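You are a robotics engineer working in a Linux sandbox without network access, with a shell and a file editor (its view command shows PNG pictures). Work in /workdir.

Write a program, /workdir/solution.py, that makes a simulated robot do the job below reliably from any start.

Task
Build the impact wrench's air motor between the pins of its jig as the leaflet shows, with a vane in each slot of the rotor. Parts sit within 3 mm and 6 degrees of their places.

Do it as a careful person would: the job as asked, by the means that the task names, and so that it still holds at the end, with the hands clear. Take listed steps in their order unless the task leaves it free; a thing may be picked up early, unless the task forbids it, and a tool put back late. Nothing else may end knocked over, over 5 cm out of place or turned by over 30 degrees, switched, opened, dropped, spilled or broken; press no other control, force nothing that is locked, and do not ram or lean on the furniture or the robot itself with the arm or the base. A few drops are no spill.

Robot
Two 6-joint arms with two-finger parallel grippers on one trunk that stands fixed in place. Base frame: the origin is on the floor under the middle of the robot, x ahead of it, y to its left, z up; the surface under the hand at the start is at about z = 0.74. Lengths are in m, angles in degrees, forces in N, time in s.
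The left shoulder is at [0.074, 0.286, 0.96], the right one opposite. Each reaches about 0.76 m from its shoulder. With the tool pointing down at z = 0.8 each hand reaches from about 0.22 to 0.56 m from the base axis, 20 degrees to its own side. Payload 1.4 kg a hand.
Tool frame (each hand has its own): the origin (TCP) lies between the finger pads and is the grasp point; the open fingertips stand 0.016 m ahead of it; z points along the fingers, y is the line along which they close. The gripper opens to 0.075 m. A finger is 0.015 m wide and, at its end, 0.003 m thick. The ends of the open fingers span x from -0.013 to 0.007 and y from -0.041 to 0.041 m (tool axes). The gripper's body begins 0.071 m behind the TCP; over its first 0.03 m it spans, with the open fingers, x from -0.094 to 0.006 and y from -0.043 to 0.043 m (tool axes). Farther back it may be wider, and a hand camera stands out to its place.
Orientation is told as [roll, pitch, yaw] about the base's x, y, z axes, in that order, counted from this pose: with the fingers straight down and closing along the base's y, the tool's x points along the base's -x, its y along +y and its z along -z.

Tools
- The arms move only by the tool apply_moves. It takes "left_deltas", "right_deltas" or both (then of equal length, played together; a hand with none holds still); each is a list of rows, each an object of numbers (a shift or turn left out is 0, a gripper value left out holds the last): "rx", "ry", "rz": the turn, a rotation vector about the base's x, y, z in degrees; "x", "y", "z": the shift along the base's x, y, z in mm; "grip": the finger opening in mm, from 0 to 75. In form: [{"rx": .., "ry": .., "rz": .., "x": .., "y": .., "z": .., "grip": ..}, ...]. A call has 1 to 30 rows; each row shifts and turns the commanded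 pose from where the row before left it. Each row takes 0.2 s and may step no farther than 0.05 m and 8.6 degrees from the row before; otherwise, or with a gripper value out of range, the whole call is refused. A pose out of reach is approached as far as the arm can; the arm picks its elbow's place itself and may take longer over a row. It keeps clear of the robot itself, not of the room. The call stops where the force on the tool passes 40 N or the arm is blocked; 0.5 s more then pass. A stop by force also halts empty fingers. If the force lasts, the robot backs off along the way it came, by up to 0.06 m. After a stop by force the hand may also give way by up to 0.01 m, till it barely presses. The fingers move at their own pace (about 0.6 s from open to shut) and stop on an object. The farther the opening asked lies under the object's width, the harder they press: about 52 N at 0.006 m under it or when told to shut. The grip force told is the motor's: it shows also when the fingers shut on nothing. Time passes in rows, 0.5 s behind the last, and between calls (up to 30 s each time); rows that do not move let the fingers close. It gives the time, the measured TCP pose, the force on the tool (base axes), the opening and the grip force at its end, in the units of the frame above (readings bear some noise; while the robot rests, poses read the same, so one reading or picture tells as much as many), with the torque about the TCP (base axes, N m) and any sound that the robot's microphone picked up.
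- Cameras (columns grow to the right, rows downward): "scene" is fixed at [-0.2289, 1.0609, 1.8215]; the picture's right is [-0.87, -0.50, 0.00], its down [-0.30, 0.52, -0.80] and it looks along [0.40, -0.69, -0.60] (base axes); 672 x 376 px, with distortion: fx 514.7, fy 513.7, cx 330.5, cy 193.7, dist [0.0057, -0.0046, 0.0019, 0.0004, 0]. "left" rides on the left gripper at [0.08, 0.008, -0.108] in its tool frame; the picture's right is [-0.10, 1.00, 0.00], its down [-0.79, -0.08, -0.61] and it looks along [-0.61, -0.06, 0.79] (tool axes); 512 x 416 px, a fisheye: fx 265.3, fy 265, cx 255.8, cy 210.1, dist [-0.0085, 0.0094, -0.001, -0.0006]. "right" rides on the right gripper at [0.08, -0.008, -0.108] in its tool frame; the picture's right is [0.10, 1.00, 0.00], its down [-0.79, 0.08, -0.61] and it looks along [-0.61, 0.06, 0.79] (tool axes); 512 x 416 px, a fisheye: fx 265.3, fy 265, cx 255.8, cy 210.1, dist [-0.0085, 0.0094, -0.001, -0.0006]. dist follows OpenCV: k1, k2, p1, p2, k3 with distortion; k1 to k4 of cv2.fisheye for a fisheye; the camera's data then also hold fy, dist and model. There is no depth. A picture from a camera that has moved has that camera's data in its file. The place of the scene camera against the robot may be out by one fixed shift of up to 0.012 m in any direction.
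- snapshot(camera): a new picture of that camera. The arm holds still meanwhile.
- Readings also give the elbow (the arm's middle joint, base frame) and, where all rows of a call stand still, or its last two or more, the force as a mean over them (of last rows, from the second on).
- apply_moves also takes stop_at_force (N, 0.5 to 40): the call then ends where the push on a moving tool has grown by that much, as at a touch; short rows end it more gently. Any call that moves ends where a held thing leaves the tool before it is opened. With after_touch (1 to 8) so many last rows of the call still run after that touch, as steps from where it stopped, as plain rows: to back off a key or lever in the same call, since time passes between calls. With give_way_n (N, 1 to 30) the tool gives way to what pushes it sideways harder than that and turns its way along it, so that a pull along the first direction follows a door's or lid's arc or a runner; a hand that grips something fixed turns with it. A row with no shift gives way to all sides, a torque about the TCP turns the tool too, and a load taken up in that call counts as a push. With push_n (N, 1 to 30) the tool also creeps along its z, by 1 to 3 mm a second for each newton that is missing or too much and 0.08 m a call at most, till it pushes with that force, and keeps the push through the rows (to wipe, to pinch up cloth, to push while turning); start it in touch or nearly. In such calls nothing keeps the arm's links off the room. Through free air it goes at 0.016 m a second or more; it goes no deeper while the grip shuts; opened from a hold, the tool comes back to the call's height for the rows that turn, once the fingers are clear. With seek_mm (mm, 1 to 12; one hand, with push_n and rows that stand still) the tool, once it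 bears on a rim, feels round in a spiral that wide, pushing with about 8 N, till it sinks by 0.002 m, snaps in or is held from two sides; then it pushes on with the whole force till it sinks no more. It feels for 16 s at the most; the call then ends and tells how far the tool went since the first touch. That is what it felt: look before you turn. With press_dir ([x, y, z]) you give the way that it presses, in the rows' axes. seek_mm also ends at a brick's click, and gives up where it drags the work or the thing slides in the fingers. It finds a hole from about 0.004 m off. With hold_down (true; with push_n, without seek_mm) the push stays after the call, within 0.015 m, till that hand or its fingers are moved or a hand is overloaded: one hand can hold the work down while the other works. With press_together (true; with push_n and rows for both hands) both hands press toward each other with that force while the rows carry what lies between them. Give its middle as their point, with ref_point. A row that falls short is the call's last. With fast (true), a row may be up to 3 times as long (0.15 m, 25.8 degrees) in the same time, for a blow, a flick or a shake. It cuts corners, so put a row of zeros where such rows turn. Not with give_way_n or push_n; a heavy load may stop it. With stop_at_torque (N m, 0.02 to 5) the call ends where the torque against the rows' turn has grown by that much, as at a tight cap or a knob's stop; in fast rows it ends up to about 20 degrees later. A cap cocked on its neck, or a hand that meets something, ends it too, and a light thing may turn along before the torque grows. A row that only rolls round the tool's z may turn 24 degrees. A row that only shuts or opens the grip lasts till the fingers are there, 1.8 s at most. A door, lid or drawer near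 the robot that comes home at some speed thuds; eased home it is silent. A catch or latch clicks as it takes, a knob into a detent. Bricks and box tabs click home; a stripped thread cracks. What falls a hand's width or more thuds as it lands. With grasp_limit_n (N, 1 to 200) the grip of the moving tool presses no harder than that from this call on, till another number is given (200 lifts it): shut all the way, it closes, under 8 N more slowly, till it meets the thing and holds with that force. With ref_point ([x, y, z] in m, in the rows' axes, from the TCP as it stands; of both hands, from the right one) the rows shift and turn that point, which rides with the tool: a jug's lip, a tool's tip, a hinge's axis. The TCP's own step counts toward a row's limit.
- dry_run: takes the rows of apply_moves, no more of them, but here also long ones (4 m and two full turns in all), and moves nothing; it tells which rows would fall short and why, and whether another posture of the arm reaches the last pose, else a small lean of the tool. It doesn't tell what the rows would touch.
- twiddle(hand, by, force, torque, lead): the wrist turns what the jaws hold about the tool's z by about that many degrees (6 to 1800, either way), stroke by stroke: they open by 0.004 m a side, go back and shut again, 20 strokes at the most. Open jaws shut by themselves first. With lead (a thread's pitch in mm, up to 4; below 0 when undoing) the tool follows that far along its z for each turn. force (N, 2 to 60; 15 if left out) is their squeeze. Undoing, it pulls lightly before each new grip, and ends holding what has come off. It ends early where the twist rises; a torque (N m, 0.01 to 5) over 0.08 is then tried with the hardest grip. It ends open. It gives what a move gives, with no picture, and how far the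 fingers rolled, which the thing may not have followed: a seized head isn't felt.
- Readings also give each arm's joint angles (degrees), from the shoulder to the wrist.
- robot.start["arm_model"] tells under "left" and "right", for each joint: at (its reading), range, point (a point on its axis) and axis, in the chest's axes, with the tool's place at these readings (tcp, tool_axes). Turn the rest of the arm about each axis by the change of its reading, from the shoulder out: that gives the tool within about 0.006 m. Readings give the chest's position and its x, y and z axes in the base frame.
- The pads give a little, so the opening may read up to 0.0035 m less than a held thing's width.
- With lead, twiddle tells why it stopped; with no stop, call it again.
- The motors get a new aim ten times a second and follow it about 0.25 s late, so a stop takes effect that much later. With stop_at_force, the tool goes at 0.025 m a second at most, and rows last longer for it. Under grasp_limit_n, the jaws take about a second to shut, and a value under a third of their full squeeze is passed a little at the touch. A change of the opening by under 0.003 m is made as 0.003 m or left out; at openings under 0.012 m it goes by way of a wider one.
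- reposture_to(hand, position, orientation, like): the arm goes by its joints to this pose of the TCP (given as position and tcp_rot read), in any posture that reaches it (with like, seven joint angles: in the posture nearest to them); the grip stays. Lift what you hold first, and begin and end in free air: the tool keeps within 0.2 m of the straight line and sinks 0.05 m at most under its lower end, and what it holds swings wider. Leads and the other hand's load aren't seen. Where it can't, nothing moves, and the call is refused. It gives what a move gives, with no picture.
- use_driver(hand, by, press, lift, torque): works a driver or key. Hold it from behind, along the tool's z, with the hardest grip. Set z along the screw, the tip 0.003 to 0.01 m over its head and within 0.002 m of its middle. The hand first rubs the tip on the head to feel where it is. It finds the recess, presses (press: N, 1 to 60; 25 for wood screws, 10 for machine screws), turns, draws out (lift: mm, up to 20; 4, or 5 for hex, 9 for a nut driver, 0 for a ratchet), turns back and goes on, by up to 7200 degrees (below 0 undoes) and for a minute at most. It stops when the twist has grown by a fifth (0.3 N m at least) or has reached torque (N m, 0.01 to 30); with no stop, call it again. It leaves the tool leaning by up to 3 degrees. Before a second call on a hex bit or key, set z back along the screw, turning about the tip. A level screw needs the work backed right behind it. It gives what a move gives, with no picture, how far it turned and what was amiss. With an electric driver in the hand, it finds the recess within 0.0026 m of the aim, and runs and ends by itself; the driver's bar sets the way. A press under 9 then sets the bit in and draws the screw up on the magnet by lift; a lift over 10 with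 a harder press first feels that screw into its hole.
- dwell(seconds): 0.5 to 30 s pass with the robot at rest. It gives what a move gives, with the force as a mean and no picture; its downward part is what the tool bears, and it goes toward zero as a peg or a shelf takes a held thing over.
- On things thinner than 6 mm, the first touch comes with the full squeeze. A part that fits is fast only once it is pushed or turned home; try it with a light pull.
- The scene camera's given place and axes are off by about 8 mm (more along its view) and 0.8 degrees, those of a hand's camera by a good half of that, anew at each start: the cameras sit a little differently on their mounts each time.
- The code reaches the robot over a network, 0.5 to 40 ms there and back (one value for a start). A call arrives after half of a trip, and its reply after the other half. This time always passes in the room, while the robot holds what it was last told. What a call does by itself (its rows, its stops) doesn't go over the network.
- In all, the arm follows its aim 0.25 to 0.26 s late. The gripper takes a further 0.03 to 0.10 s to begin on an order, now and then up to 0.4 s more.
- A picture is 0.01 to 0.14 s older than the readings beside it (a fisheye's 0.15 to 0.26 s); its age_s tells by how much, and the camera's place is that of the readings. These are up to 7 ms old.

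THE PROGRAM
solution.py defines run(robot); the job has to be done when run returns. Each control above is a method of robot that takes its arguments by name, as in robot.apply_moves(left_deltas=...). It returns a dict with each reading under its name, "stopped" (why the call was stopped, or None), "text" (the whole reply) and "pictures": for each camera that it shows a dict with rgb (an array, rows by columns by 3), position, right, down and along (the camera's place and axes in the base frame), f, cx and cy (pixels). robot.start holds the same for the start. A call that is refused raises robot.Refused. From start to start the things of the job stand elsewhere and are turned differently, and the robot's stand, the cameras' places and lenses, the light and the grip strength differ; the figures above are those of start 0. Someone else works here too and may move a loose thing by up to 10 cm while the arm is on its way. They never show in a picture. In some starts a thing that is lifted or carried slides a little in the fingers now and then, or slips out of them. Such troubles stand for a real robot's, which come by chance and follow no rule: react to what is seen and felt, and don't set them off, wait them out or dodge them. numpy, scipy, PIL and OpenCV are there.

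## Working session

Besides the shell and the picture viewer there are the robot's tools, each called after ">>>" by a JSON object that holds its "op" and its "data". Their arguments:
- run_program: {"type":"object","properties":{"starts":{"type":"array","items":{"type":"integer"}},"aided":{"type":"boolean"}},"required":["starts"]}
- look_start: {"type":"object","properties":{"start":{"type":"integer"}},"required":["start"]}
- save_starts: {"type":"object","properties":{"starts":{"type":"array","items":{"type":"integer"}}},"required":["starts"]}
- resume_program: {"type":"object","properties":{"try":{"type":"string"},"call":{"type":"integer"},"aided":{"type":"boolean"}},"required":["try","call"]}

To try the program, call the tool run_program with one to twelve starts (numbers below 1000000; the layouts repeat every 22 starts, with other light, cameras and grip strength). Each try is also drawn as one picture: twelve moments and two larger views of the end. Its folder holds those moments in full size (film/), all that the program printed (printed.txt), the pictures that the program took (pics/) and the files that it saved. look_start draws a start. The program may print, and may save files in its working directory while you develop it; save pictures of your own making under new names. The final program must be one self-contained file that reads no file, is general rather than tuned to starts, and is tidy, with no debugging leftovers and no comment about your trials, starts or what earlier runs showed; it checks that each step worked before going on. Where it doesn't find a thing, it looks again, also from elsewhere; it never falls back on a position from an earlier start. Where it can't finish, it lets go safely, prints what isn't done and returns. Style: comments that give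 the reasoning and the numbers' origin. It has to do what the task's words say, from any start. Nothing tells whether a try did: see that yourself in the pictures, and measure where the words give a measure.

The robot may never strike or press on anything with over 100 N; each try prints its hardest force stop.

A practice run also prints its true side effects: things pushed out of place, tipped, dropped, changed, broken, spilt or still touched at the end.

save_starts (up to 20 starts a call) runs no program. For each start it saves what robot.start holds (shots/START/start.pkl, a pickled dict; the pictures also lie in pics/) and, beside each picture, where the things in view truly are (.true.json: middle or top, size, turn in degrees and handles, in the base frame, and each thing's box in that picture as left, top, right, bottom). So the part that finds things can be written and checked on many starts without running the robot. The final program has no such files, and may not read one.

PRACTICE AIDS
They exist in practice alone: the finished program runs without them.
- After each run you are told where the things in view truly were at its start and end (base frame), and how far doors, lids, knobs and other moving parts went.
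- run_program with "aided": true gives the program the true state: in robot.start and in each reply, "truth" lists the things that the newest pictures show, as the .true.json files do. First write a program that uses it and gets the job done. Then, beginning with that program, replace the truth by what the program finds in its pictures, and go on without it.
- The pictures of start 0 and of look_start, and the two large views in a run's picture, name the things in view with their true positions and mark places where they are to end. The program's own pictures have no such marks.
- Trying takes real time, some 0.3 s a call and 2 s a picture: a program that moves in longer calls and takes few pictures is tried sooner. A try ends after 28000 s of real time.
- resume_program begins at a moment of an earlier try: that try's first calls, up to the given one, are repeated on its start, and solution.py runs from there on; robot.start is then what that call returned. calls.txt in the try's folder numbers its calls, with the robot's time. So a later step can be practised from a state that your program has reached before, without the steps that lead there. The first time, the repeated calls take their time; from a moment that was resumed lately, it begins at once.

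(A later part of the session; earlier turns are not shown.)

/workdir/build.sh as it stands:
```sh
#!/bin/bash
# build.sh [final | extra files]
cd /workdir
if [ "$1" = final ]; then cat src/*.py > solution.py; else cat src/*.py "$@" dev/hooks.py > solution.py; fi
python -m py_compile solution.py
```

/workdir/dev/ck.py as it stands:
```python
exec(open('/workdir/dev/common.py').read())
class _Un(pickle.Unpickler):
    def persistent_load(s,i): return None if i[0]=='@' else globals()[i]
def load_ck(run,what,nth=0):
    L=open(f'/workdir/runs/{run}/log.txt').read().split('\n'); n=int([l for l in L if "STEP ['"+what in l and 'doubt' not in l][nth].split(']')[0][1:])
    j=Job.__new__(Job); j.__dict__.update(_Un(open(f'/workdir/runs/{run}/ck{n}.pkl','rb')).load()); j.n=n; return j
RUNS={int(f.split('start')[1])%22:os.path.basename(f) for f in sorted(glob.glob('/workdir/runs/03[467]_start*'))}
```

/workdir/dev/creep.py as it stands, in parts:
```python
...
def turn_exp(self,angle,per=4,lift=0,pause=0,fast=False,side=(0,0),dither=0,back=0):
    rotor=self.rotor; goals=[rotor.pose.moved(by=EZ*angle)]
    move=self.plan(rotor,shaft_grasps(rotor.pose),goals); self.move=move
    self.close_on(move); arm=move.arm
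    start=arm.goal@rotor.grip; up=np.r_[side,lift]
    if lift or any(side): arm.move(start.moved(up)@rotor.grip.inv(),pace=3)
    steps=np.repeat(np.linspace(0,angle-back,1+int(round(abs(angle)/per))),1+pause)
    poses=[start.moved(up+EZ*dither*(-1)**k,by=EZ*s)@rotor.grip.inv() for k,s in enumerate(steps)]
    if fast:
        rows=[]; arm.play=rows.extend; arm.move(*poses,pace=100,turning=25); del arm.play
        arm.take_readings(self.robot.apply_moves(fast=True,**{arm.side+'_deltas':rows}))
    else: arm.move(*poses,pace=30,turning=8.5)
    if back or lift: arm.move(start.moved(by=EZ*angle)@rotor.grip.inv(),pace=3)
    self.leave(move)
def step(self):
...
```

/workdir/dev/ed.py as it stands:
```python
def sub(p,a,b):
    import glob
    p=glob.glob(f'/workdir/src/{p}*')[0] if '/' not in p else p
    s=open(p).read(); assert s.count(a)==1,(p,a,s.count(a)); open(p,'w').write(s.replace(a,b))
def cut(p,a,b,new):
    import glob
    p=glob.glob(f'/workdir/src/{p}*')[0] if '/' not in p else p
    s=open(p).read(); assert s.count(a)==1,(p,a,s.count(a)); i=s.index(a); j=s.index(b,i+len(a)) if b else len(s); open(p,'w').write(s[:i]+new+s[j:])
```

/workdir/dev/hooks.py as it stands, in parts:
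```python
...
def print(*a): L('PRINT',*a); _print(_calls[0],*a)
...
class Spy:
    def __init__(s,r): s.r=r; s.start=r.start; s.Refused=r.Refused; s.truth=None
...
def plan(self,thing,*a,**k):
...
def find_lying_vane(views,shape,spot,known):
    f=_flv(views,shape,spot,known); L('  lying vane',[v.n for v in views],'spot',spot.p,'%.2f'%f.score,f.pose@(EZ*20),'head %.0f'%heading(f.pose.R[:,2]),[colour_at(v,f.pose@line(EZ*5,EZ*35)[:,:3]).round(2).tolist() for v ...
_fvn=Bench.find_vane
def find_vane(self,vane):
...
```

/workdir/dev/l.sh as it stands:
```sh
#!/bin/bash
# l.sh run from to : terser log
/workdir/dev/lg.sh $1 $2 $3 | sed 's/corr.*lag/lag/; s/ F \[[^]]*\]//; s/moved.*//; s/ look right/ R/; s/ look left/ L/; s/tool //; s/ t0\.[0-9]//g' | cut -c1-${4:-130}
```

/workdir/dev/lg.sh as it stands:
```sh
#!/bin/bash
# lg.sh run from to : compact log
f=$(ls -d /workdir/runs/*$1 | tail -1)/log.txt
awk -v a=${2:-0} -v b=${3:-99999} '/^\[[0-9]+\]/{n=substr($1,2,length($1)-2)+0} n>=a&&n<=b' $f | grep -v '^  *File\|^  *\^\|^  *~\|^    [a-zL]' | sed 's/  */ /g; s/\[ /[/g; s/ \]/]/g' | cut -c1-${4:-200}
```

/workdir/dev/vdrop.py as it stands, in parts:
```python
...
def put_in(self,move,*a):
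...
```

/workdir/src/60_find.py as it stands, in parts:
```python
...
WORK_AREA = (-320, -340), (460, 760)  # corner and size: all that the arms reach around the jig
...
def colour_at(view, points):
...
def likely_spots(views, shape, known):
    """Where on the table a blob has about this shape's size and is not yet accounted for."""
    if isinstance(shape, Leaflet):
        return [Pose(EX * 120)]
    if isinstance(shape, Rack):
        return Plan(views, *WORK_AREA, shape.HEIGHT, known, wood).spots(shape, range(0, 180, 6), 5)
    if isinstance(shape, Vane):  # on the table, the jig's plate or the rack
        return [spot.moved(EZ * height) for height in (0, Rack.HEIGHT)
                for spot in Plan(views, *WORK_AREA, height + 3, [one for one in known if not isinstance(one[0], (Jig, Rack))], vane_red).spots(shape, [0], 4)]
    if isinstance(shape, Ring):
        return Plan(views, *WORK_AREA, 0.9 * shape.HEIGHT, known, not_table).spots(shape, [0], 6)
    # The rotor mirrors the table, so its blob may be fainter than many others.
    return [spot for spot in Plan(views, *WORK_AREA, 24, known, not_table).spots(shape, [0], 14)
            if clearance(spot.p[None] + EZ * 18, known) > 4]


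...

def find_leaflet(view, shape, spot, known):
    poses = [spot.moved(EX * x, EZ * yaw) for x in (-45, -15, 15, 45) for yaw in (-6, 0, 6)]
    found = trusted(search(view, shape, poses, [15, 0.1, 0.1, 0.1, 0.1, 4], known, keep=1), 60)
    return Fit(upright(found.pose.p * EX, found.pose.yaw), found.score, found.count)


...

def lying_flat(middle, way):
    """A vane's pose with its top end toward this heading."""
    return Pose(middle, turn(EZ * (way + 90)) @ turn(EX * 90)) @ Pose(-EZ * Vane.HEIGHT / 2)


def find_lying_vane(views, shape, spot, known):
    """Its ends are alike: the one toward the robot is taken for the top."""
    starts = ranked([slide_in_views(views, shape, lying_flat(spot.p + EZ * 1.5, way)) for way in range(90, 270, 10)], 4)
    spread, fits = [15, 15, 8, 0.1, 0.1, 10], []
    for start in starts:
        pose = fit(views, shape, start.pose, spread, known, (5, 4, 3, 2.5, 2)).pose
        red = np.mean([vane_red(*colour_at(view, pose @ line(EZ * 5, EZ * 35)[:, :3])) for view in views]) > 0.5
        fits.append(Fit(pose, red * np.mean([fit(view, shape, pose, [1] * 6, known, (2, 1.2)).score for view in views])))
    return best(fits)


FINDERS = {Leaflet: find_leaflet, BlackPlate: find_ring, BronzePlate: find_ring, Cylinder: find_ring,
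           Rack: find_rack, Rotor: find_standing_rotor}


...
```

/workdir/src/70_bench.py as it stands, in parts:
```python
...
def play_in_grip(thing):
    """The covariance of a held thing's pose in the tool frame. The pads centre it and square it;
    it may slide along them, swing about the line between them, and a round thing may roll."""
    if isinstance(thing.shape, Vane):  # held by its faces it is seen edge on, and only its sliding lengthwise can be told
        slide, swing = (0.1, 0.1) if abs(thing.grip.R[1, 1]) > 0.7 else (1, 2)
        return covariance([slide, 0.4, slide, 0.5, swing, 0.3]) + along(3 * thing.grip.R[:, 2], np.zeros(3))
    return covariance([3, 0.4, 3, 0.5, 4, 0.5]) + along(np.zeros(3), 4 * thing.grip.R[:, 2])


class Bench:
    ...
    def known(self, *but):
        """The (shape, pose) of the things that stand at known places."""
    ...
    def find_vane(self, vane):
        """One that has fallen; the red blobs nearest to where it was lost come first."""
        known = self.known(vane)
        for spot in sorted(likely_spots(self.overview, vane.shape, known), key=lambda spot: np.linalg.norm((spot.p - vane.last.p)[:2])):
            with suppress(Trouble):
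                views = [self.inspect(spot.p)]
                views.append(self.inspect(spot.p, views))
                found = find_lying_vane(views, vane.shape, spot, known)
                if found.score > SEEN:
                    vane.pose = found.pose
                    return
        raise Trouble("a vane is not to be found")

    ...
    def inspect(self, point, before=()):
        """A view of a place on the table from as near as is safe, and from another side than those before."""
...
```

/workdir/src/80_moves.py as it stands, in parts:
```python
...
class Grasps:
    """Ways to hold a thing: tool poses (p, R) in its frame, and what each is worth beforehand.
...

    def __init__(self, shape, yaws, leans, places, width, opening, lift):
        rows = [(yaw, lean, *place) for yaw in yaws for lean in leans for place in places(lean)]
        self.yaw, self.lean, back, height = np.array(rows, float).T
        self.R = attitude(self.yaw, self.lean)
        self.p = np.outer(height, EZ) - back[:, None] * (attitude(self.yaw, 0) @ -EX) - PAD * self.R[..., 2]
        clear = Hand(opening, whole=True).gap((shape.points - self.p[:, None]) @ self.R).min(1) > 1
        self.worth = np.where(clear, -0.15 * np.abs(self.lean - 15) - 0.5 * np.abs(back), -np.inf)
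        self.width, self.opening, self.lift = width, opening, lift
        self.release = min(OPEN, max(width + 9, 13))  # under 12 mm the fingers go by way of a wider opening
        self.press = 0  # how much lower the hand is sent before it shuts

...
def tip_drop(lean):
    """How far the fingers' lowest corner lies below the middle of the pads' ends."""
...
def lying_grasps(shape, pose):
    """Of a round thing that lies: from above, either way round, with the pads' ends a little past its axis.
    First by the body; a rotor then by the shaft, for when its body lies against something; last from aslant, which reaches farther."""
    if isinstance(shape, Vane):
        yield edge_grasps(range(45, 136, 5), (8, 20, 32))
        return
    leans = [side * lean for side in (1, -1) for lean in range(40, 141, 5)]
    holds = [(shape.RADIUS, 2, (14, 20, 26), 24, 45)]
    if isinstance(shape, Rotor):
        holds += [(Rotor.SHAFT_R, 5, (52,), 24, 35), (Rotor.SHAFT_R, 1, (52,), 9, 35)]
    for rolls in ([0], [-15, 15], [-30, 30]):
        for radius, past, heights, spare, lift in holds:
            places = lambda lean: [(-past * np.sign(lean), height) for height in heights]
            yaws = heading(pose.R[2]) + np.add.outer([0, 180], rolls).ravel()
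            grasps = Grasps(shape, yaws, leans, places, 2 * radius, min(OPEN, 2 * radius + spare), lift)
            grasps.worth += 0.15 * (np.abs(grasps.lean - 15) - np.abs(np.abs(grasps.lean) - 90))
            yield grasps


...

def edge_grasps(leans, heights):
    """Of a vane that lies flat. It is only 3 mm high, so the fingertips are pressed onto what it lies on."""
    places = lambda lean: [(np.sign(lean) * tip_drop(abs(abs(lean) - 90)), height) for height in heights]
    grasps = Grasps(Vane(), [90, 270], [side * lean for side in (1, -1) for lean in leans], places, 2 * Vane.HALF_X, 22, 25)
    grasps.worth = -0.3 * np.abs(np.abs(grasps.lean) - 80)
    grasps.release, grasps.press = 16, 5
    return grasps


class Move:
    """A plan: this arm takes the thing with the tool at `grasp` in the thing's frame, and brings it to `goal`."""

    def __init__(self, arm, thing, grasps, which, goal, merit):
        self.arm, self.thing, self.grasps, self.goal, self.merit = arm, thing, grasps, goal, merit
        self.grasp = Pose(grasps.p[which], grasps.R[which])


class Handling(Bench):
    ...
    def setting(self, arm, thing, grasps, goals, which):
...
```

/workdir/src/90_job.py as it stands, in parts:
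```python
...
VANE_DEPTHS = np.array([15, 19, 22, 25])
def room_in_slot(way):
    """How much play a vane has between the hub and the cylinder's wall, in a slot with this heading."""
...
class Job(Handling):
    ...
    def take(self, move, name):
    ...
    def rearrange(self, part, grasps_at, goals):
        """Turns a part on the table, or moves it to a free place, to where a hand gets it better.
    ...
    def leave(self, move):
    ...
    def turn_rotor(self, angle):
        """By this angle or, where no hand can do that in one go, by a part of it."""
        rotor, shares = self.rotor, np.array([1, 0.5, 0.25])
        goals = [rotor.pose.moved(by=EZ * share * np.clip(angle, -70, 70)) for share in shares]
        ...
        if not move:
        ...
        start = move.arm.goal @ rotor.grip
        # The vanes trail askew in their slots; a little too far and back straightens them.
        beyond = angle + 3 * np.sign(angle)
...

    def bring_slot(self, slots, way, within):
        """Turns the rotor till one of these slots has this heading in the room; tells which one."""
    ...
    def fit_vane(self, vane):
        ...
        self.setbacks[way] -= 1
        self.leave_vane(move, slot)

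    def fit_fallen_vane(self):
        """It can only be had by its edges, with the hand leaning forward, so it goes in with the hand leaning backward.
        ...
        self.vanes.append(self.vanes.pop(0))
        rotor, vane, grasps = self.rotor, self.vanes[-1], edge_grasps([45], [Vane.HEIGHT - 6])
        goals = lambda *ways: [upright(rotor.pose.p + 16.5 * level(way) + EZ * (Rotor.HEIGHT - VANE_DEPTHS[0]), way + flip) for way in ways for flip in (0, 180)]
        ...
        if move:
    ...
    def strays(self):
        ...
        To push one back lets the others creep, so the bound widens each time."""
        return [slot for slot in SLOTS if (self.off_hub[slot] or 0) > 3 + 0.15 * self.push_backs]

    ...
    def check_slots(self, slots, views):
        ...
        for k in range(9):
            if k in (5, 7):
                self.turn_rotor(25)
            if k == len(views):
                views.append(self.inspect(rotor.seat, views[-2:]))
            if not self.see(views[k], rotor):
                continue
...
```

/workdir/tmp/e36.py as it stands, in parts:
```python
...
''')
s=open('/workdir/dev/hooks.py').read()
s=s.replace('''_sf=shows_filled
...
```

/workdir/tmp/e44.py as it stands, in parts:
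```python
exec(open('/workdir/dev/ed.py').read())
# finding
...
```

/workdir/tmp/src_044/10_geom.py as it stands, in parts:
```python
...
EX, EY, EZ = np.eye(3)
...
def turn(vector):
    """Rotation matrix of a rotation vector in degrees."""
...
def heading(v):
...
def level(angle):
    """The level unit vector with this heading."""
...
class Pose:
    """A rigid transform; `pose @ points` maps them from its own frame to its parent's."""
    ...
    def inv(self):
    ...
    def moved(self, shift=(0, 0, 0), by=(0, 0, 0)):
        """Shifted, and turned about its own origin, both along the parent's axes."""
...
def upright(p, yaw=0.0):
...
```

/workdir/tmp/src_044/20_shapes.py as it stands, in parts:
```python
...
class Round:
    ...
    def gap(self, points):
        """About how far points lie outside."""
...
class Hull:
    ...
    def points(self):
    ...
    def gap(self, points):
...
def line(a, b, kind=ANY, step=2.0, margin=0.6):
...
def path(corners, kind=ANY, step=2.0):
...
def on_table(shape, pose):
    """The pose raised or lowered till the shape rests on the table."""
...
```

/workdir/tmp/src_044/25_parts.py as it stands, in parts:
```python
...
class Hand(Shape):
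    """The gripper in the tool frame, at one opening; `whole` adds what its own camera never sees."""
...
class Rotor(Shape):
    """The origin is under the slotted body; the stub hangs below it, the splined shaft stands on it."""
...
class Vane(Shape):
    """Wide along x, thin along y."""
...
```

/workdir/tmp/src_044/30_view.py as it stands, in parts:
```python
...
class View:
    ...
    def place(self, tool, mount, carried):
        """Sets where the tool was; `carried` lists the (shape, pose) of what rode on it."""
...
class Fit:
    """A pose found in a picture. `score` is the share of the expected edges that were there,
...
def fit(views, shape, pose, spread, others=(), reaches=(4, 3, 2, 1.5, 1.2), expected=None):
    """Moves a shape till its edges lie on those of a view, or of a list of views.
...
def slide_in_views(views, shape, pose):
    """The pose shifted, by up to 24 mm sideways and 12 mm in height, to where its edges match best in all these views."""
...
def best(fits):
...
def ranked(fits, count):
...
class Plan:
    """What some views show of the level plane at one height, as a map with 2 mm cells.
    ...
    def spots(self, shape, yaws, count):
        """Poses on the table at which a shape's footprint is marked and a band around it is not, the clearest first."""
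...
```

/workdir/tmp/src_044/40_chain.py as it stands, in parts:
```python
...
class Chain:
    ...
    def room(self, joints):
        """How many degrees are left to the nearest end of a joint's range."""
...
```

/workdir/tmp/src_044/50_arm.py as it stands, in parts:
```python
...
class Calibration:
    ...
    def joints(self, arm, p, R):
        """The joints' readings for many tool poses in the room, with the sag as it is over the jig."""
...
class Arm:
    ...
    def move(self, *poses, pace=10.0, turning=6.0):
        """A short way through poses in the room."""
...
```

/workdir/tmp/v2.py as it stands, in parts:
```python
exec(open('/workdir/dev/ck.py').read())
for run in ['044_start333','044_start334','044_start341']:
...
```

```bash
cd /workdir && python tmp/v6.py 048_start343
```

```text
464 (601, -45, 793, 150, 0) -151:12.5/+0  -90:15.0/+1   90:13.0/+1  147:13.0/+1
481 (602, -45, 793, 89, 0) -151:12.5/+1  -90:15.0/+2   85:14.0/+2  147:13.0/+2
498 (601, -45, 793, 30, 0) -151:12.5/+1  -90:15.0/+1   90:14.0/+1  147:13.0/+1
515 (602, -45, 793, -31, 0) -151:12.5/+1  -90:14.0/+1   85:14.0/+3  147:13.0/+2
[515] PRINT {'per': 7.5, 'back': 3}
535 (601, -45, 793, -89, 0) -147:13.0/+4  -86:15.0/+4   90:14.0/+4  147:13.0/+4
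552 (602, -45, 793, -149, 0) -147:13.0/+3  -85:14.0/+4   90:14.0/+4  147:13.0/+3
569 (602, -45, 793, 153, 0) -147:13.0/+3  -82:15.1/+5   31:15.3/+5   90:14.0/+4  151:12.5/+4
586 (602, -45, 793, 92, 0) -147:13.0/+3  -86:15.0/+4   90:14.0/+3  151:12.5/+3
[586] PRINT {'per': 1.5}
605 (602, -45, 793, 31, 0) -147:13.0/+3  -86:15.0/+4   90:14.0/+4  151:12.5/+4
621 (602, -45, 793, -29, 0) -147:13.0/+4  -86:15.0/+5   90:14.0/+4  147:13.0/+4
637 (601, -45, 793, -89, 0) -147:13.0/+3  -86:15.0/+4   90:14.0/+4  151:12.5/+3
659 (602, -45, 793, -150, 0) -147:13.0/+3  -86:15.0/+4   85:13.0/+3  151:12.5/+3
[659] PRINT {'per': 7.5}
678 (601, -45, 793, 151, 0) -147:13.0/+4  -86:15.0/+4   90:14.0/+4  151:12.5/+4
700 (601, -45, 793, 95, 0) -141:12.8/+4  -82:15.1/+4   94:14.0/+3  153:13.4/+3
719 (601, -45, 793, 31, 0) -147:13.0/+4  -85:13.0/+4   90:14.0/+4  147:13.0/+3
741 (601, -45, 793, -21, 0) -141:12.8/+3  -78:15.3/+3   98:14.1/+1  157:13.0/+2
[741] PRINT {'per': 1.5, 'lift': -6}
760 (602, -45, 793, -89, 0) -147:13.0/+3  -86:15.0/+4   90:14.0/+3  147:13.0/+3
779 (602, -45, 793, -149, 0) -147:13.0/+4  -86:15.0/+5  -25:16.6/+5   90:14.0/+4  151:12.5/+4
801 (602, -45, 793, 151, 0) -147:13.0/+4  -86:16.0/+5   30:17.5/+6   90:14.0/+4  151:12.5/+3
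823 (602, -45, 793, 90, 0) -147:13.0/+4  -86:15.0/+5   90:13.0/+4  147:13.0/+4
[823] PRINT {'per': 0.6}
[826] PRINT the air motor is built
```

```bash
cd /workdir && cat > tmp/v7.py <<'E'
import pickle,sys,numpy as np
T=pickle.load(open(f'runs/{sys.argv[1]}/truth.pkl','rb'))
L=open(f'runs/{sys.argv[1]}/log.txt').read().split('\n')
c=[x for t in T.values() for x in t if x[0]=='cyl'][-1]
num=lambda l:int(l[1:l.index(']')])
sh=[num(l) for l in L if 'shut at' in l]+[10**6]
for l in L:
    if 'PRINT' in l: print(l)
    if 'let_go' in l:
        n=num(l); end=min(s for s in sh if s>n); res={}
        for k in T:
            if n<k<end:
                for x in T[k]:
                    if x[0]=='vane': a=np.degrees(np.arctan2(x[2]-c[2],x[1]-c[1])); res[round((a-30)/60)*60+30]=np.hypot(x[1]-c[1],x[2]-c[2])
        print(n,' '.join('%4d:%4.1f'%x for x in sorted(res.items())))
E
python tmp/v7.py 048_start343; grep "plan rotor" runs/048_start343/log.txt | head -3; python dev/show.py 048_start343 4 450 498,515,801,823 Rotor nomarks
```

```text
460 -150:12.5  -90:15.0   90:13.0  150:13.0
477 -150:12.5  -90:15.0  -30:14.8   90:14.0  150:13.0
494 -150:12.5  -90:15.0   90:14.0  150:13.0
511 -150:12.5  -90:14.0  -30:14.8   90:14.0  150:13.0
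[515] PRINT {'per': 7.5, 'back': 3}
531 -150:13.0  -90:15.0   90:14.0  150:13.0
548 -150:13.0  -90:14.0   90:14.0  150:13.0
565 -150:13.0  -90:15.1  -30:16.6   30:15.3   90:14.0  150:12.5
582 -150:13.0  -90:15.0  -30:16.6   90:14.0  150:12.5
[586] PRINT {'per': 1.5}
601 -150:13.0  -90:15.0  -30:17.0   90:14.0  150:12.5
617 -150:13.0  -90:15.0  -30:15.7   90:14.0  150:13.0
633 -150:13.0  -90:15.0  -30:16.1   90:14.0  150:12.5
655 -150:13.0  -90:15.0   90:13.0  150:12.5
[659] PRINT {'per': 7.5}
674 -150:13.0  -90:15.0  -30:14.8   90:14.0  150:12.5
696 -150:12.8  -90:15.1  -30:14.3   90:14.0  150:13.4
715 -150:13.0  -90:13.0   90:14.0  150:13.0
737 -150:12.8  -90:15.3  -30:15.8   90:14.1  150:13.0
[741] PRINT {'per': 1.5, 'lift': -6}
756 -150:13.0  -90:15.0  -30:15.7   30:16.1   90:14.0  150:13.0
775 -150:13.0  -90:15.0  -30:16.6   90:14.0  150:12.5
797 -150:13.0  -90:16.0  -30:17.9   30:17.5   90:14.0  150:12.5
819 -150:13.0  -90:15.0   90:13.0  150:13.0
[823] PRINT {'per': 0.6}
[826] PRINT the air motor is built
[444] plan rotor right merit 54 pick yaw 60 lean 40 set yaw -0 lean 40 goal [ 0.4 -0.6 28.3] y-150.0 t0.0 0.1s
[464] plan rotor right merit 53 pick yaw 50 lean 40 set yaw -10 lean 40 goal [-0.1 -0.3 28.1] y150.0 t0.0 0.1s
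[481] plan rotor right merit 54 pick yaw 59 lean 40 set yaw -0 lean 40 goal [-0.   0.  28.2] y90.0 t0.0 0.1s
```

View /workdir/tmp/a.png

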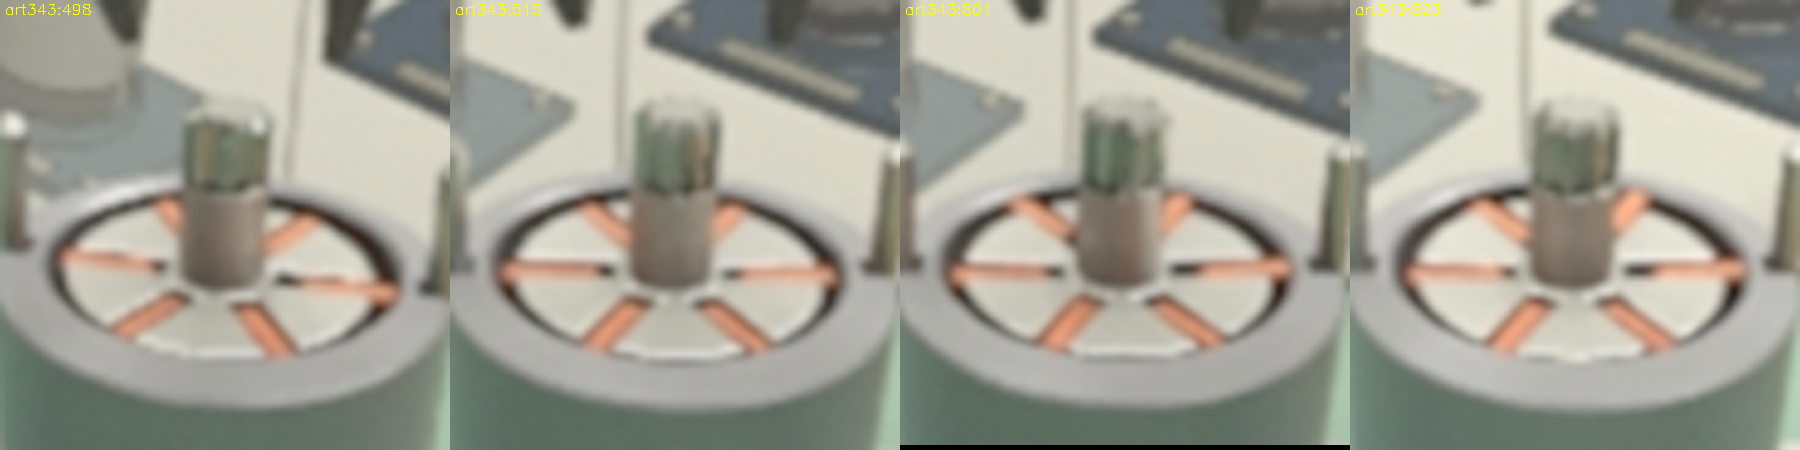

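```bash
cd /workdir && cat > tmp/e45.py <<'E'
exec(open('/workdir/dev/ed.py').read())
cut('90','''        # The vanes trail askew''','''        self.leave(move)''','''        # The vanes creep outward the less, the brisker the turn. They trail askew; a little too far and back straightens them.
        beyond = angle + 3 * np.sign(angle)
        steps = [*np.linspace(0, beyond, 2 + int(abs(beyond) / 8)), beyond, beyond, angle]
        move.arm.move(*(start.moved(by=EZ * step) @ rotor.grip.inv() for step in steps), turning=8.3)
''')
sub('90','''            if k in (5, 7):
                self.turn_rotor(25)
''','''            if k in (5, 7):
                if unseen.isdisjoint(self.empty):  # a vane that has been seen is not worth a turn
                    return
                self.turn_rotor(25)
''')
sub('90','''> 3 + 0.15 * self.push_backs]''','''> 3.3 + 0.15 * self.push_backs]''')
E
python tmp/e45.py; ./build.sh dev/vdrop.py; python -c "import solution"
```

```text
(no output)
```

>>> {"op": "run_program", "data": {"starts": [350,351], "aided": true}}

```text
start 350: the program ran to its end; ended at 1180 s after 702 calls; force stops 0; side effects: none; picture: runs/049_start350/film.png
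truly, at the start (base frame, m): black end plate middle [0.481, 0.154, 0.746], turned -97.0 degrees; motor cylinder middle [0.415, 0.032, 0.76], turned -165.0 degrees; slotted rotor middle [0.59, -0.088, 0.783], turned -81.0 degrees; bronze end plate middle [0.536, 0.315, 0.746], turned 126.0 degrees; fibre vane middle [0.475, -0.071, 0.764], turned -81.0 degrees; fibre vane middle [0.519, -0.064, 0.764], turned -81.0 degrees; fibre vane middle [0.48, -0.106, 0.764], turned -81.0 degrees; fibre vane middle [0.525, -0.099, 0.764], turned -81.0 degrees; fibre vane middle [0.486, -0.14, 0.764], turned -81.0 degrees; fibre vane middle [0.53, -0.133, 0.764], turned -81.0 degrees; chisel grease pot middle [0.396, -0.287, 0.76], turned -90.0 degrees; care kit tray middle [0.231, -0.382, 0.752], turned -90.0 degrees; spare motor brush middle [0.471, -0.327, 0.754], turned -90.0 degrees; vane rack middle [0.542, -0.096, 0.749], turned -81.0 degrees; red pot lid middle [0.398, -0.378, 0.745], turned 90.0 degrees; steel planet gear middle [0.416, 0.404, 0.746], turned -90.0 degrees
truly, at the end (base frame, m): black end plate middle [0.551, 0.055, 0.762], turned -90.0 degrees; motor cylinder middle [0.551, 0.055, 0.788], turned -90.0 degrees; slotted rotor middle [0.551, 0.055, 0.793], turned -30.0 degrees; bronze end plate middle [0.536, 0.315, 0.746], turned 126.0 degrees; fibre vane middle [0.54, 0.061, 0.788], turned -29.0 degrees; fibre vane middle [0.51, -0.083, 0.763], turned 111.0 degrees; fibre vane middle [0.54, 0.049, 0.788], turned -150.0 degrees; fibre vane middle [0.573, -0.005, 0.741], turned 74.0 degrees; fibre vane middle [0.576, -0.029, 0.741], turned -93.0 degrees; care kit tray middle [0.231, -0.382, 0.752], turned -90.0 degrees; small oil bottle middle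 [0.396, -0.457, 0.783], turned -90.0 degrees; red pot lid middle [0.398, -0.378, 0.745], turned 90.0 degrees; steel planet gear middle [0.416, 0.404, 0.746], turned -90.0 degrees; chisel grease pot middle [0.396, -0.287, 0.76], turned -90.0 degrees; steel planet gear middle [0.416, 0.456, 0.746], turned -90.0 degrees; steel planet gear middle [0.416, 0.508, 0.746], turned -90.0 degrees
157 the vane has slipped from the fingers; looking again
211 the vane has slipped from the fingers; looking again
261 the vane has slipped from the fingers; looking again
438 the fingers missed the vane; looking again
480 no hand can bring the vane to its place; looking again
513 no hand can bring the vane to its place; looking again
546 no hand can bring the vane to its place; looking again
579 no hand can bring the vane to its place; looking again
620 no hand can bring the vane to its place; looking again
653 no hand can bring the vane to its place; looking again
701 no hand can bring the vane to its place; looking again
702 not done: vane, vane, vane, bronze end plate

start 351: the program ran to its end; ended at 1690 s after 967 calls; force stops 0; side effects: none; picture: runs/049_start351/film.png
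truly, at the start (base frame, m): black end plate middle [0.427, 0.08, 0.746], turned -134.0 degrees; motor cylinder middle [0.57, 0.199, 0.76], turned -135.0 degrees; slotted rotor middle [0.558, -0.085, 0.783], turned -88.0 degrees; bronze end plate middle [0.462, 0.295, 0.746], turned -117.0 degrees; fibre vane middle [0.446, -0.054, 0.764], turned -88.0 degrees; fibre vane middle [0.491, -0.053, 0.764], turned -88.0 degrees; fibre vane middle [0.447, -0.089, 0.764], turned -88.0 degrees; fibre vane middle [0.492, -0.088, 0.764], turned -88.0 degrees; fibre vane middle [0.449, -0.124, 0.764], turned -88.0 degrees; fibre vane middle [0.494, -0.123, 0.764], turned -88.0 degrees; chisel grease pot middle [0.396, -0.287, 0.76], turned -90.0 degrees; vane rack middle [0.51, -0.087, 0.749], turned -88.0 degrees; care kit tray middle [0.231, -0.382, 0.752], turned -90.0 degrees; spare motor brush middle [0.471, -0.327, 0.754], turned -90.0 degrees; red pot lid middle [0.398, -0.378, 0.745], turned 90.0 degrees; spare motor brush middle [0.471, -0.387, 0.754], turned -90.0 degrees
truly, at the end (base frame, m): black end plate middle [0.551, 0.055, 0.762], turned -90.0 degrees; motor cylinder middle [0.551, 0.055, 0.788], turned -90.0 degrees; slotted rotor middle [0.551, 0.054, 0.793], turned -30.0 degrees; bronze end plate middle [0.462, 0.295, 0.746], turned -117.0 degrees; fibre vane middle [0.54, 0.048, 0.788], turned 30.0 degrees; fibre vane middle [0.561, 0.06, 0.788], turned 29.0 degrees; fibre vane middle [0.455, -0.182, 0.745], turned 91.0 degrees; fibre vane middle [0.54, 0.061, 0.788], turned -29.0 degrees; fibre vane middle [0.539, 0.02, 0.751], turned 1.0 degrees; fibre vane middle [0.553, -0.002, 0.741], turned -94.0 degrees; care kit tray middle [0.231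, -0.382, 0.752], turned -90.0 degrees; small oil bottle middle [0.396, -0.457, 0.783], turned -90.0 degrees; red pot lid middle [0.398, -0.378, 0.745], turned 90.0 degrees; steel planet gear middle [0.416, 0.404, 0.746], turned -90.0 degrees; chisel grease pot middle [0.396, -0.287, 0.76], turned -90.0 degrees; steel planet gear middle [0.416, 0.456, 0.746], turned -90.0 degrees
169 the vane has slipped from the fingers; looking again
221 the vane has slipped from the fingers; looking again
275 the vane has slipped from the fingers; looking again
515 a vane is not to be found; looking again
556 no hand can bring the vane to its place; looking again
634 a vane is not to be found; looking again
706 a vane is not to be found; looking again
784 a vane is not to be found; looking again
854 a vane is not to be found; looking again
926 a vane is not to be found; looking again
966 no hand can bring the vane to its place; looking again
967 not done: vane, vane, vane, bronze end plate
```

```bash
cd /workdir; dev/l.sh 049_start350 400 515 200 | grep -v "slot \|see_seated\|find \| A \[" | head -60; echo; dev/l.sh 049_start351 470 640 200 | grep  "lying\|spots\|plan\|PRINT" | head -40
```

```text
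[402] miss [0.3 0.4 -2. 0. 0.1 0.]
[402] << lower -2.0
[402] >> lower [10.4 -0. 20.5] y180.0 t5.0
[405] miss [-2.1 -0. 0.7 -0.2 0.4 0.6]
[405] << lower 0.7
[405] >> let_go
[413] STEP ['vane'] 4 
[413] spots [[34, -76, 0], [-80, 398, 0], [-36, -164, 0], [-20, -116, 0], [-32, -126, 18], [-76, -128, 18], [-2, -70, 18], [-88, 388, 18]] last [9.1 8.6 101.4]
[421] lying vane [417, 421] spot [-2. -70. 18.] 0.54 [24. -76.9 6.2] head -179 [[0.6499999761581421, -0.10000000149011612, -0.10000000149011612], [0.6299999952316284, -0.14000000059604645, -0.15000000
[421] plan vane left merit -55 pick yaw 1 lean 40 set yaw -104 lean 40 goal [-134.8 -19.4 1.5] y166.2 t90.0 0.9s
[421] >> close_on
[425] see vane True 0.54/88 [43.9 -76.1 6.1] y-88.2 t90.0 
[428] L - [4.8 -77.6 33.] lag [0.5 1.1 2.3] open 22.0 
[428] see vane True 0.53/88 [43.9 -76.2 6.] y-88.2 t90.0 
[431] L - [4.9 -77.8 21.4] lag [0.5 0.7 1.3] open 22.0 
[431] see vane True 0.59/88 [43.9 -76.6 6.2] y-88.6 t90.0 
[433] shut at 0.0
[435] shut at 0.0
[437] shut at 0.0
[438] << TROUBLE close_on the fingers missed the vane
[438] PRINT the fingers missed the vane; looking again
[438] STEP ['vane'] 4 doubt
[473] STEP ['vane'] 4 
[473] spots [[16, -84, 0], [-86, 406, 0], [-26, -152, 0], [-34, -132, 18], [0, -70, 18], [-90, 394, 18]] last [11.8 -5.9 97.6]
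[480] lying vane [476, 480] spot [0. -70. 18.] 0.79 [21.9 -60.8 2.] head 164 [[0.6800000071525574, -0.14000000059604645, -0.11999999731779099], [0.5799999833106995, -0.07999999821186066, -0.1299999952
[480] plan vane none 0.0s
[480] PRINT no hand can bring the vane to its place; looking again
[480] STEP ['vane'] 4 doubt
[505] STEP ['vane'] 4 
[505] spots [[18, -84, 0], [-30, -160, 0], [-80, 408, 0], [18, -74, 18], [-34, -134, 18], [-88, 398, 18]] last [-29.2 -53.3 102.8]
[513] lying vane [509, 513] spot [18. -74. 18.] 0.84 [22. -60.6 2.1] head 164 [[0.6100000143051147, -0.10999999940395355, -0.12999999523162842], [0.7400000095367432, -0.1899999976158142, -0.2399999946
[513] plan vane none 0.0s
[513] PRINT no hand can bring the vane to its place; looking again
[513] STEP ['vane'] 4 doubt

[475] lying vane [472, 475] spot [-8. -38. 18.] 0.00 [2.1 -57.2 1.3] head 177 [[0.5099999904632568, -0.05000000074505806, -0.10999999940395355], [0.23999999463558197, 0.12999999523162842, -0.029999999
[481] lying vane [478, 481] spot [8. -58. 0.] 0.00 [1.9 -57. 0.9] head 176 [[0.5099999904632568, -0.07000000029802322, -0.12999999523162842], [0.18000000715255737, 0.1599999964237213, 0.20000000298023
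[488] lying vane [485, 488] spot [-48. -100. 0.] 0.00 [-70.8 -95.3 16.4] head -176 [[0.41999998688697815, -0.23999999463558197, -0.2199999988079071], [0.4099999964237213, -0.2199999988079071, -0.02999
[495] lying vane [491, 495] spot [-60. -106. 18.] 0.00 [-43.9 -91.8 5.7] head -175 [[0.3700000047683716, -0.1899999976158142, 0.09000000357627869], [0.41999998688697815, -0.25999999046325684, -0.76999
[502] lying vane [499, 502] spot [-106. -108. 18.] 0.00 [-79.5 -94.9 8.6] head -176 [[0.3799999952316284, -0.18000000715255737, 0.07000000029802322], [0.4000000059604645, -0.20000000298023224, 0.03999
[508] lying vane [505, 508] spot [-58. -142. 18.] 0.00 [-50.5 -168.3 23.] head 96 [[0.4099999964237213, -0.20999999344348907, -0.03999999910593033], [0.4000000059604645, -0.20999999344348907, -0.02999
[515] lying vane [512, 515] spot [-80. 398. 0.] 0.00 [-70.6 396.6 -7.5] head 119 [[0.23000000417232513, 0.10000000149011612, -0.05000000074505806], [0.09000000357627869, 0.019999999552965164, -0.10000
[515] PRINT a vane is not to be found; looking again
[549] spots [[6, -30, 0], [10, -58, 0], [-76, 400, 0], [-96, -252, 0], [-6, -68, 18], [-6, -40, 18], [-88, 388, 18]] last [-15.4 -65.2 100.4]
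[556] lying vane [552, 556] spot [-6. -68. 18.] 0.68 [1.7 -57.1 2.1] head 177 [[0.6000000238418579, -0.09000000357627869, -0.10999999940395355], [0.5099999904632568, -0.019999999552965164, -0.10999999
[556] plan vane none 0.0s
[556] PRINT no hand can bring the vane to its place; looking again
[581] spots [[4, -26, 0], [10, -58, 0], [-80, 406, 0], [-96, -252, 0], [-90, 396, 18], [-6, -40, 18], [-28, -42, 18], [-4, -70, 18]] last [-45.6 -54.1 95.6]
[588] lying vane [585, 588] spot [-28. -42. 18.] 0.00 [1.6 -56.9 2.6] head 177 [[0.5400000214576721, -0.07000000029802322, -0.15000000596046448], [0.47999998927116394, -0.009999999776482582, -0.029999
[594] lying vane [591, 594] spot [-6. -40. 18.] 0.00 [2.1 -57.1 2.] head 177 [[0.5, -0.05000000074505806, -0.11999999731779099], [0.2800000011920929, 0.10999999940395355, -0.07000000029802322]]
[602] lying vane [598, 602] spot [-4. -70. 18.] 0.00 [-27.4 -61.2 33.9] head -178 [[0.6000000238418579, -0.07999999821186066, -0.11999999731779099], [0.41999998688697815, -0.23000000417232513, -1.2599
[608] lying vane [605, 608] spot [10. -58. 0.] 0.00 [3.3 -57.1 -0.3] head 176 [[0.5199999809265137, -0.07000000029802322, -0.14000000059604645], [0.17000000178813934, 0.1599999964237213, 0.21999999880
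[614] lying vane [611, 614] spot [4. -26. 0.] 0.00 [-11.7 -31.1 15.4] head -178 [[0.11999999731779099, 0.2800000011920929, -1.1100000143051147], [0.17000000178813934, 0.10999999940395355, -0.270000010
[621] lying vane [618, 621] spot [-96. -252. 0.] 0.24 [-94.4 -239. 0.4] head -95 [[0.6499999761581421, -0.10000000149011612, -0.4399999976158142], [0.6200000047683716, -0.11999999731779099, -0.25]]
[628] lying vane [625, 628] spot [-90. 396. 18.] 0.00 [-87.6 392.2 3.4] head -121 [[0.14000000059604645, 0.07000000029802322, 0.0], [0.1599999964237213, 0.07000000029802322, 0.009999999776482582]]
[634] lying vane [631, 634] spot [-80. 406. 0.] 0.00 [-86.7 418.1 14.5] head 103 [[0.07999999821186066, 0.019999999552965164, -0.15000000596046448], [0.019999999552965164, -0.0, -0.05000000074505806]]
[634] PRINT a vane is not to be found; looking again
```

```bash
cd /workdir && cat > tmp/e46.py <<'E'
exec(open('/workdir/dev/ed.py').read())
cut('60','''    if isinstance(shape, Vane):  # on the table''','''    if isinstance(shape, Ring):
        return Plan(views, *WORK_AREA, 0.9''','''    if isinstance(shape, Vane):  # it may also lie on the jig or the rack
        screens = [(other, pose) for other, pose in known if not isinstance(other, (Jig, Rack))]
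        return [spot for height in (4, 22) for spot in Plan(views, *WORK_AREA, height, screens, vane_red).spots(shape, [0], 4)
                if abs(ground(spot.p, known) - height) < 8]
''')
sub('60','''def find_leaflet(''','''def ground(point, known):
    """The height of the table, the jig's plate or the rack at a place."""
    heights = np.arange(0, 24, 0.2)
    column = point * [1, 1, 0] + heights[:, None] * EZ
    return heights[np.min([shape.gap(pose.inv() @ column) for shape, pose in known], axis=0) <= 0].max(initial=0)


def find_leaflet(''')
cut('60','''def lying_flat(''','''FINDERS = {''','''def find_lying_vane(views, shape, spot, known):
    """Flat or on its edge. Its ends are alike: the one toward the robot is taken for the top."""
    fits, spread = [], [15, 15, 1, 0.1, 0.1, 10]
    for roll in (0, 90):
        lying = lambda point, way: on_table(shape, Pose(point, turn(EZ * way) @ turn(EX * 90)) @ upright(-EZ * shape.HEIGHT / 2, roll)).moved(EZ * ground(point, known))
        for start in ranked([slide_in_views(views, shape, lying(spot.p, way)) for way in range(-180, 0, 10)], 3):
            pose = lying(start.pose @ (EZ * shape.HEIGHT / 2), start.pose.yaw if roll == 0 else heading(start.pose.R[:, 2]) + 90)
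            pose = fit(views, shape, pose, spread, known, (8, 6, 4, 3, 2.5, 2), pose).pose
            own = [fit(view, shape, pose, [1.5, 1.5, 1.5, 0.1, 0.1, 2], known, (3, 2, 1.2)) for view in views]
            fits.append(Fit(pose, sum(one.score * one.count for one in own) / (sum(one.count for one in own) + 20)))
    return best(fits)


''')
sub('60',"start.pose.yaw if roll == 0 else heading(start.pose.R[:, 2]) + 90","heading(start.pose.R[:, 2]) + 90")
sub('70','''                views = [self.inspect(spot.p)]
                views.append(self.inspect(spot.p, views))
                found = find_lying_vane''','''                views = []
                for _ in range(3):
                    views.append(self.inspect(spot.p, views))
                found = find_lying_vane''')
sub('70','''        slide, swing = (0.1, 0.1) if abs(thing.grip.R[1, 1]) > 0.7 else (1, 2)
''','''        slide, swing = (0.1, 0.1) if thing.pose.tilt < 10 else (1, 2)
''')
sub('70','''# held by its faces it is seen edge on''','''# one from the rack is seen edge on''')
sub('80','''    def __init__(self, shape, yaws, leans, places, width, opening, lift):''','''    def __init__(self, shape, yaws, leans, places, width, opening, lift, frame=Pose()):''')
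sub('80','''        clear = Hand(opening, whole=True)''','''        self.p, self.R = frame @ self.p, frame.R @ self.R
        clear = Hand(opening, whole=True)''')
cut('80','''def edge_grasps(''','''class Move:''','''def lying_vane_grasps(pose, yaws, leans, backs):
    """The yaws count from the way that its lower end points. It may be only 3 mm high, so the fingertips are pressed onto what it lies on."""
    corners = pose @ Vane().solids[0].corners
    under = upright(np.r_[corners.mean(0)[:2], corners[:, 2].min()], heading(-pose.R[:, 2]))
    width = np.ptp(corners @ level(under.yaw + yaws[0] + 90))
    places = lambda lean: [(back, 1.2 + tip_drop(lean)) for back in backs]
    grasps = Grasps(Vane(), yaws, leans, places, width, max(width + 8, 14), 25, pose.inv() @ under)
    grasps.release, grasps.press = max(width + 5, 13), 6
    return grasps


''')
sub('80','''        yield edge_grasps(range(45, 136, 5), (8, 20, 32))
''','''        yield lying_vane_grasps(pose, [0, 180], range(-50, 51, 5), (-13, 0, 13))
        yield lying_vane_grasps(pose, [90, 270], range(-50, 51, 5), (-4, 0, 4))
''')
cut('90','''        rotor, vane, grasps = self.rotor, self.vanes[-1]''','''        self.leave_vane(move, slot)

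    def leave_vane''','''        rotor, vane, ways = self.rotor, self.vanes[-1], np.arange(-105, 106, 5)
        grasps = lambda pose: lying_vane_grasps(pose, [0], [45], [13])
        goals = lambda ways: [upright(rotor.pose.p, way) @ upright((Rotor.SLOT_R + Vane.HALF_X + 0.7 * room_in_slot(way), 0, Rotor.HEIGHT - VANE_DEPTHS[0]), flip)
                              for way in ways for flip in (0, 180)]
        self.find_vane(vane)
        self.rearrange(vane, grasps, goals(ways))
        move = self.plan(vane, grasps(vane.pose), goals(ways), 5 * room_in_slot(ways).repeat(2))
        if move:
            slot = self.bring_slot(self.empty, heading(move.goal.p - rotor.pose.p), 2)
            move = self.plan(vane, grasps(vane.pose), goals([rotor.pose.yaw + slot]))
        self.take(move, "vane")
        goal = upright(rotor.pose.p, rotor.pose.yaw).inv() @ move.goal
        rim = goal.moved(EZ * VANE_DEPTHS[0])
        self.put_in(move, rotor, rim.moved(EZ * 25), [(self.enter, rim, (1, 0.3), crosswise, lengthwise), (self.seat, goal)])
''')
sub('/workdir/dev/hooks.py',"[colour_at(v,f.pose@line(EZ*5,EZ*35)[:,:3]).round(2).tolist() for v in views]","'edge' if abs(f.pose.R[2,0])>.7 else 'flat'")
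E
python tmp/e46.py; sed -n 1,79p src/10_geom.py | grep -n "def level" -A3; cat > tmp/v8.py <<'E'
exec(open('/workdir/dev/ck.py').read())
def att(T): z=T.R[:,2]; yaw=heading(np.cross(T.R[:,1],EZ)); return int(yaw),int(np.degrees(np.arctan2(z@level(yaw),-z[2])))
runs={int(f.split('start')[1])%22:os.path.basename(f) for f in sorted(glob.glob('/workdir/runs/04[02459]_start*'))}
for L,run in sorted(runs.items()):
    try: j=load_ck(run,'vane',0)
    except IndexError: continue
    v=j.vanes[0]; j.vanes=[v]; v.holder=None; rotor=j.rotor; s=''
    for roll in (0,90):
        v.pose=on_table(v.shape,Pose((-130,0,0),turn(EZ*-90)@turn(EX*90))@upright(-EZ*20,roll))
        g=lying_vane_grasps(v.pose,[0],[45],[13]); ways=np.arange(-105,106,5)
        goals=[upright(rotor.pose.p,way)@upright((11.9+.7*room_in_slot(way),0,25),f) for way in ways for f in (0,180)]
        s+=' | '
        for a in j.arms:
            m=j.setting(a,v,g,goals,np.array([True]))[:,0].reshape(-1,2).max(1)
            s+=a.side[0]+str(ways[np.isfinite(m)].tolist()).replace(' ','')
    print(L,j.calibration.base.p[:2].round(),s)
E
python tmp/v8.py
```

```text
37:def level(angle):
38-    """The level unit vector with this heading."""
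39-    return np.array([np.cos(np.radians(angle)), np.sin(np.radians(angle)), 0.0])
40-
0 [-501.    3.]  | l[]r[] | l[]r[]
1 [-572.   -3.]  | l[]r[] | l[]r[]
2 [-497.  -70.]  | l[]r[] | l[]r[]
3 [-500.  -29.]  | l[]r[] | l[]r[]
4 [-509.   -3.]  | l[]r[] | l[]r[]
5 [-438.   31.]  | l[]r[] | l[]r[]
6 [-538.  -52.]  | l[]r[] | l[]r[]
7 [-545.    8.]  | l[]r[] | l[]r[]
8 [-515.  -19.]  | l[]r[] | l[]r[]
9 [-499.  -33.]  | l[]r[] | l[]r[]
10 [-512.   67.]  | l[]r[] | l[]r[]
11 [-515.   25.]  | l[]r[] | l[]r[]
12 [-517.    6.]  | l[]r[] | l[]r[]
13 [-592.   18.]  | l[]r[] | l[]r[]
14 [-541.   -2.]  | l[]r[] | l[]r[]
19 [-521.  -29.]  | l[]r[] | l[]r[]
20 [-551.  -69.]  | l[]r[] | l[]r[]
21 [-548.  -71.]  | l[]r[] | l[]r[]
```

```bash
cd /workdir && cat > tmp/v9.py <<'E'
exec(open('/workdir/dev/ck.py').read())
def att(T): z=T.R[:,2]; yaw=heading(np.cross(T.R[:,1],EZ)); return int(yaw),int(np.degrees(np.arctan2(z@level(yaw),-z[2])))
j=load_ck('044_start334','vane',0)
v=j.vanes[0]; j.vanes=[v]; v.holder=None; rotor=j.rotor
for roll in (0,90):
    v.pose=on_table(v.shape,Pose((-130,0,0),turn(EZ*-90)@turn(EX*90))@upright(-EZ*20,roll))
    g=lying_vane_grasps(v.pose,[0],[45],[13]); G=Pose(g.p[0],g.R[0]); print(g.width,g.worth,G.p,att(v.pose@G),(v.pose@G).p)
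    for way in range(-105,106,15):
      for f in (0,180):
        T=upright(rotor.pose.p,way)@upright((11.9+.7*room_in_slot(way),0,25),f)@G
        rs=[[float(a.chain.room(j.calibration.joints(a,T.p[None]+EZ*l,T.R[None]))[0].round()) for l in (0,47)] for a in j.arms]
        if max(r[0] for r in rs)>0:
            h=Hand(g.release,whole=True)
            print(way,f,att(T),T.p,rs,{s.NAME:round(float(min(s.gap(p.inv()@(T@h.points)).min(),h.gap(T.inv()@(p@s.points)).min())),1) for s,p in j.known(v) if s.NAME in('rotor','jig','leaflet','cylinder')})
E
python tmp/v9.py
```

```text
11.000000000000004 [-11.] [ 0.   15.61 40.78] (0, 45) [-150.78   -0.     17.11]
-60 180 (-150, -44) [ -6.32 -21.34  93.72] [[14.0, 14.0], [-59.0, -59.0]] {'jig': -0.6, 'leaflet': 108.7, 'cylinder': 10.1, 'rotor': -0.1}
-15 0 (75, -44) [19.44 10.75 93.72] [[7.0, 0.0], [-28.0, -32.0]] {'jig': 7.2, 'leaflet': 29.4, 'cylinder': 10.0, 'rotor': 0.9}
0 0 (90, -44) [16.03 15.57 93.72] [[8.0, 8.0], [-24.0, -28.0]] {'jig': 0.6, 'leaflet': 55.6, 'cylinder': 10.0, 'rotor': 0.7}
0 180 (-90, -44) [ 16.03 -15.65  93.72] [[-26.0, -30.0], [5.0, 5.0]] {'jig': 0.6, 'leaflet': 54.2, 'cylinder': 10.0, 'rotor': 0.7}
15 180 (-75, -44) [ 19.44 -10.84  93.72] [[-31.0, -34.0], [15.0, 10.0]] {'jig': 7.2, 'leaflet': 28.2, 'cylinder': 10.0, 'rotor': 0.8}
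60 0 (149, -44) [-6.32 21.25 93.72] [[-61.0, -61.0], [17.0, 17.0]] {'jig': -0.7, 'leaflet': 116.0, 'cylinder': 10.0, 'rotor': -0.1}
3.0000000000000044 [-11.] [11.61  0.   40.78] (0, 45) [-150.78   -0.     17.11]
-105 180 (75, -44) [-1.21 -2.33 93.72] [[22.0, 18.0], [-28.0, -32.0]] {'jig': -1.4, 'leaflet': 47.7, 'cylinder': 10.1, 'rotor': 1.5}
-90 0 (-89, -44) [ -0.59 -26.18  93.72] [[-27.0, -31.0], [6.0, 6.0]] {'jig': 4.1, 'leaflet': 68.9, 'cylinder': 10.0, 'rotor': 5.1}
-90 180 (90, -44) [-0.59 -2.96 93.72] [[4.0, 4.0], [-24.0, -28.0]] {'jig': 4.1, 'leaflet': 70.3, 'cylinder': 10.1, 'rotor': 1.6}
-75 0 (-74, -44) [  6.31 -25.81  93.72] [[-31.0, -35.0], [26.0, 22.0]] {'jig': -1.4, 'leaflet': 39.8, 'cylinder': 10.0, 'rotor': 5.6}
-30 180 (150, -44) [ 3.51 -2.41 93.72] [[-60.0, -60.0], [14.0, 14.0]] {'jig': 7.6, 'leaflet': 101.6, 'cylinder': 10.0, 'rotor': 1.6}
30 180 (-150, -44) [ 3.51  2.32 93.72] [[11.0, 11.0], [-58.0, -58.0]] {'jig': 7.5, 'leaflet': 94.3, 'cylinder': 10.0, 'rotor': 1.6}
75 0 (75, -44) [ 6.31 25.73 93.72] [[20.0, 15.0], [-29.0, -32.0]] {'jig': -1.4, 'leaflet': 41.2, 'cylinder': 10.0, 'rotor': 5.6}
90 0 (90, -44) [-0.59 26.09 93.72] [[9.0, 9.0], [-25.0, -29.0]] {'jig': 4.1, 'leaflet': 70.5, 'cylinder': 10.0, 'rotor': 5.1}
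90 180 (-90, -44) [-0.59  2.87 93.72] [[-26.0, -30.0], [2.0, 2.0]] {'jig': 4.1, 'leaflet': 69.1, 'cylinder': 10.0, 'rotor': 1.6}
105 180 (-74, -44) [-1.21  2.25 93.72] [[-31.0, -35.0], [23.0, 23.0]] {'jig': -1.4, 'leaflet': 46.7, 'cylinder': 10.0, 'rotor': 1.5}
```

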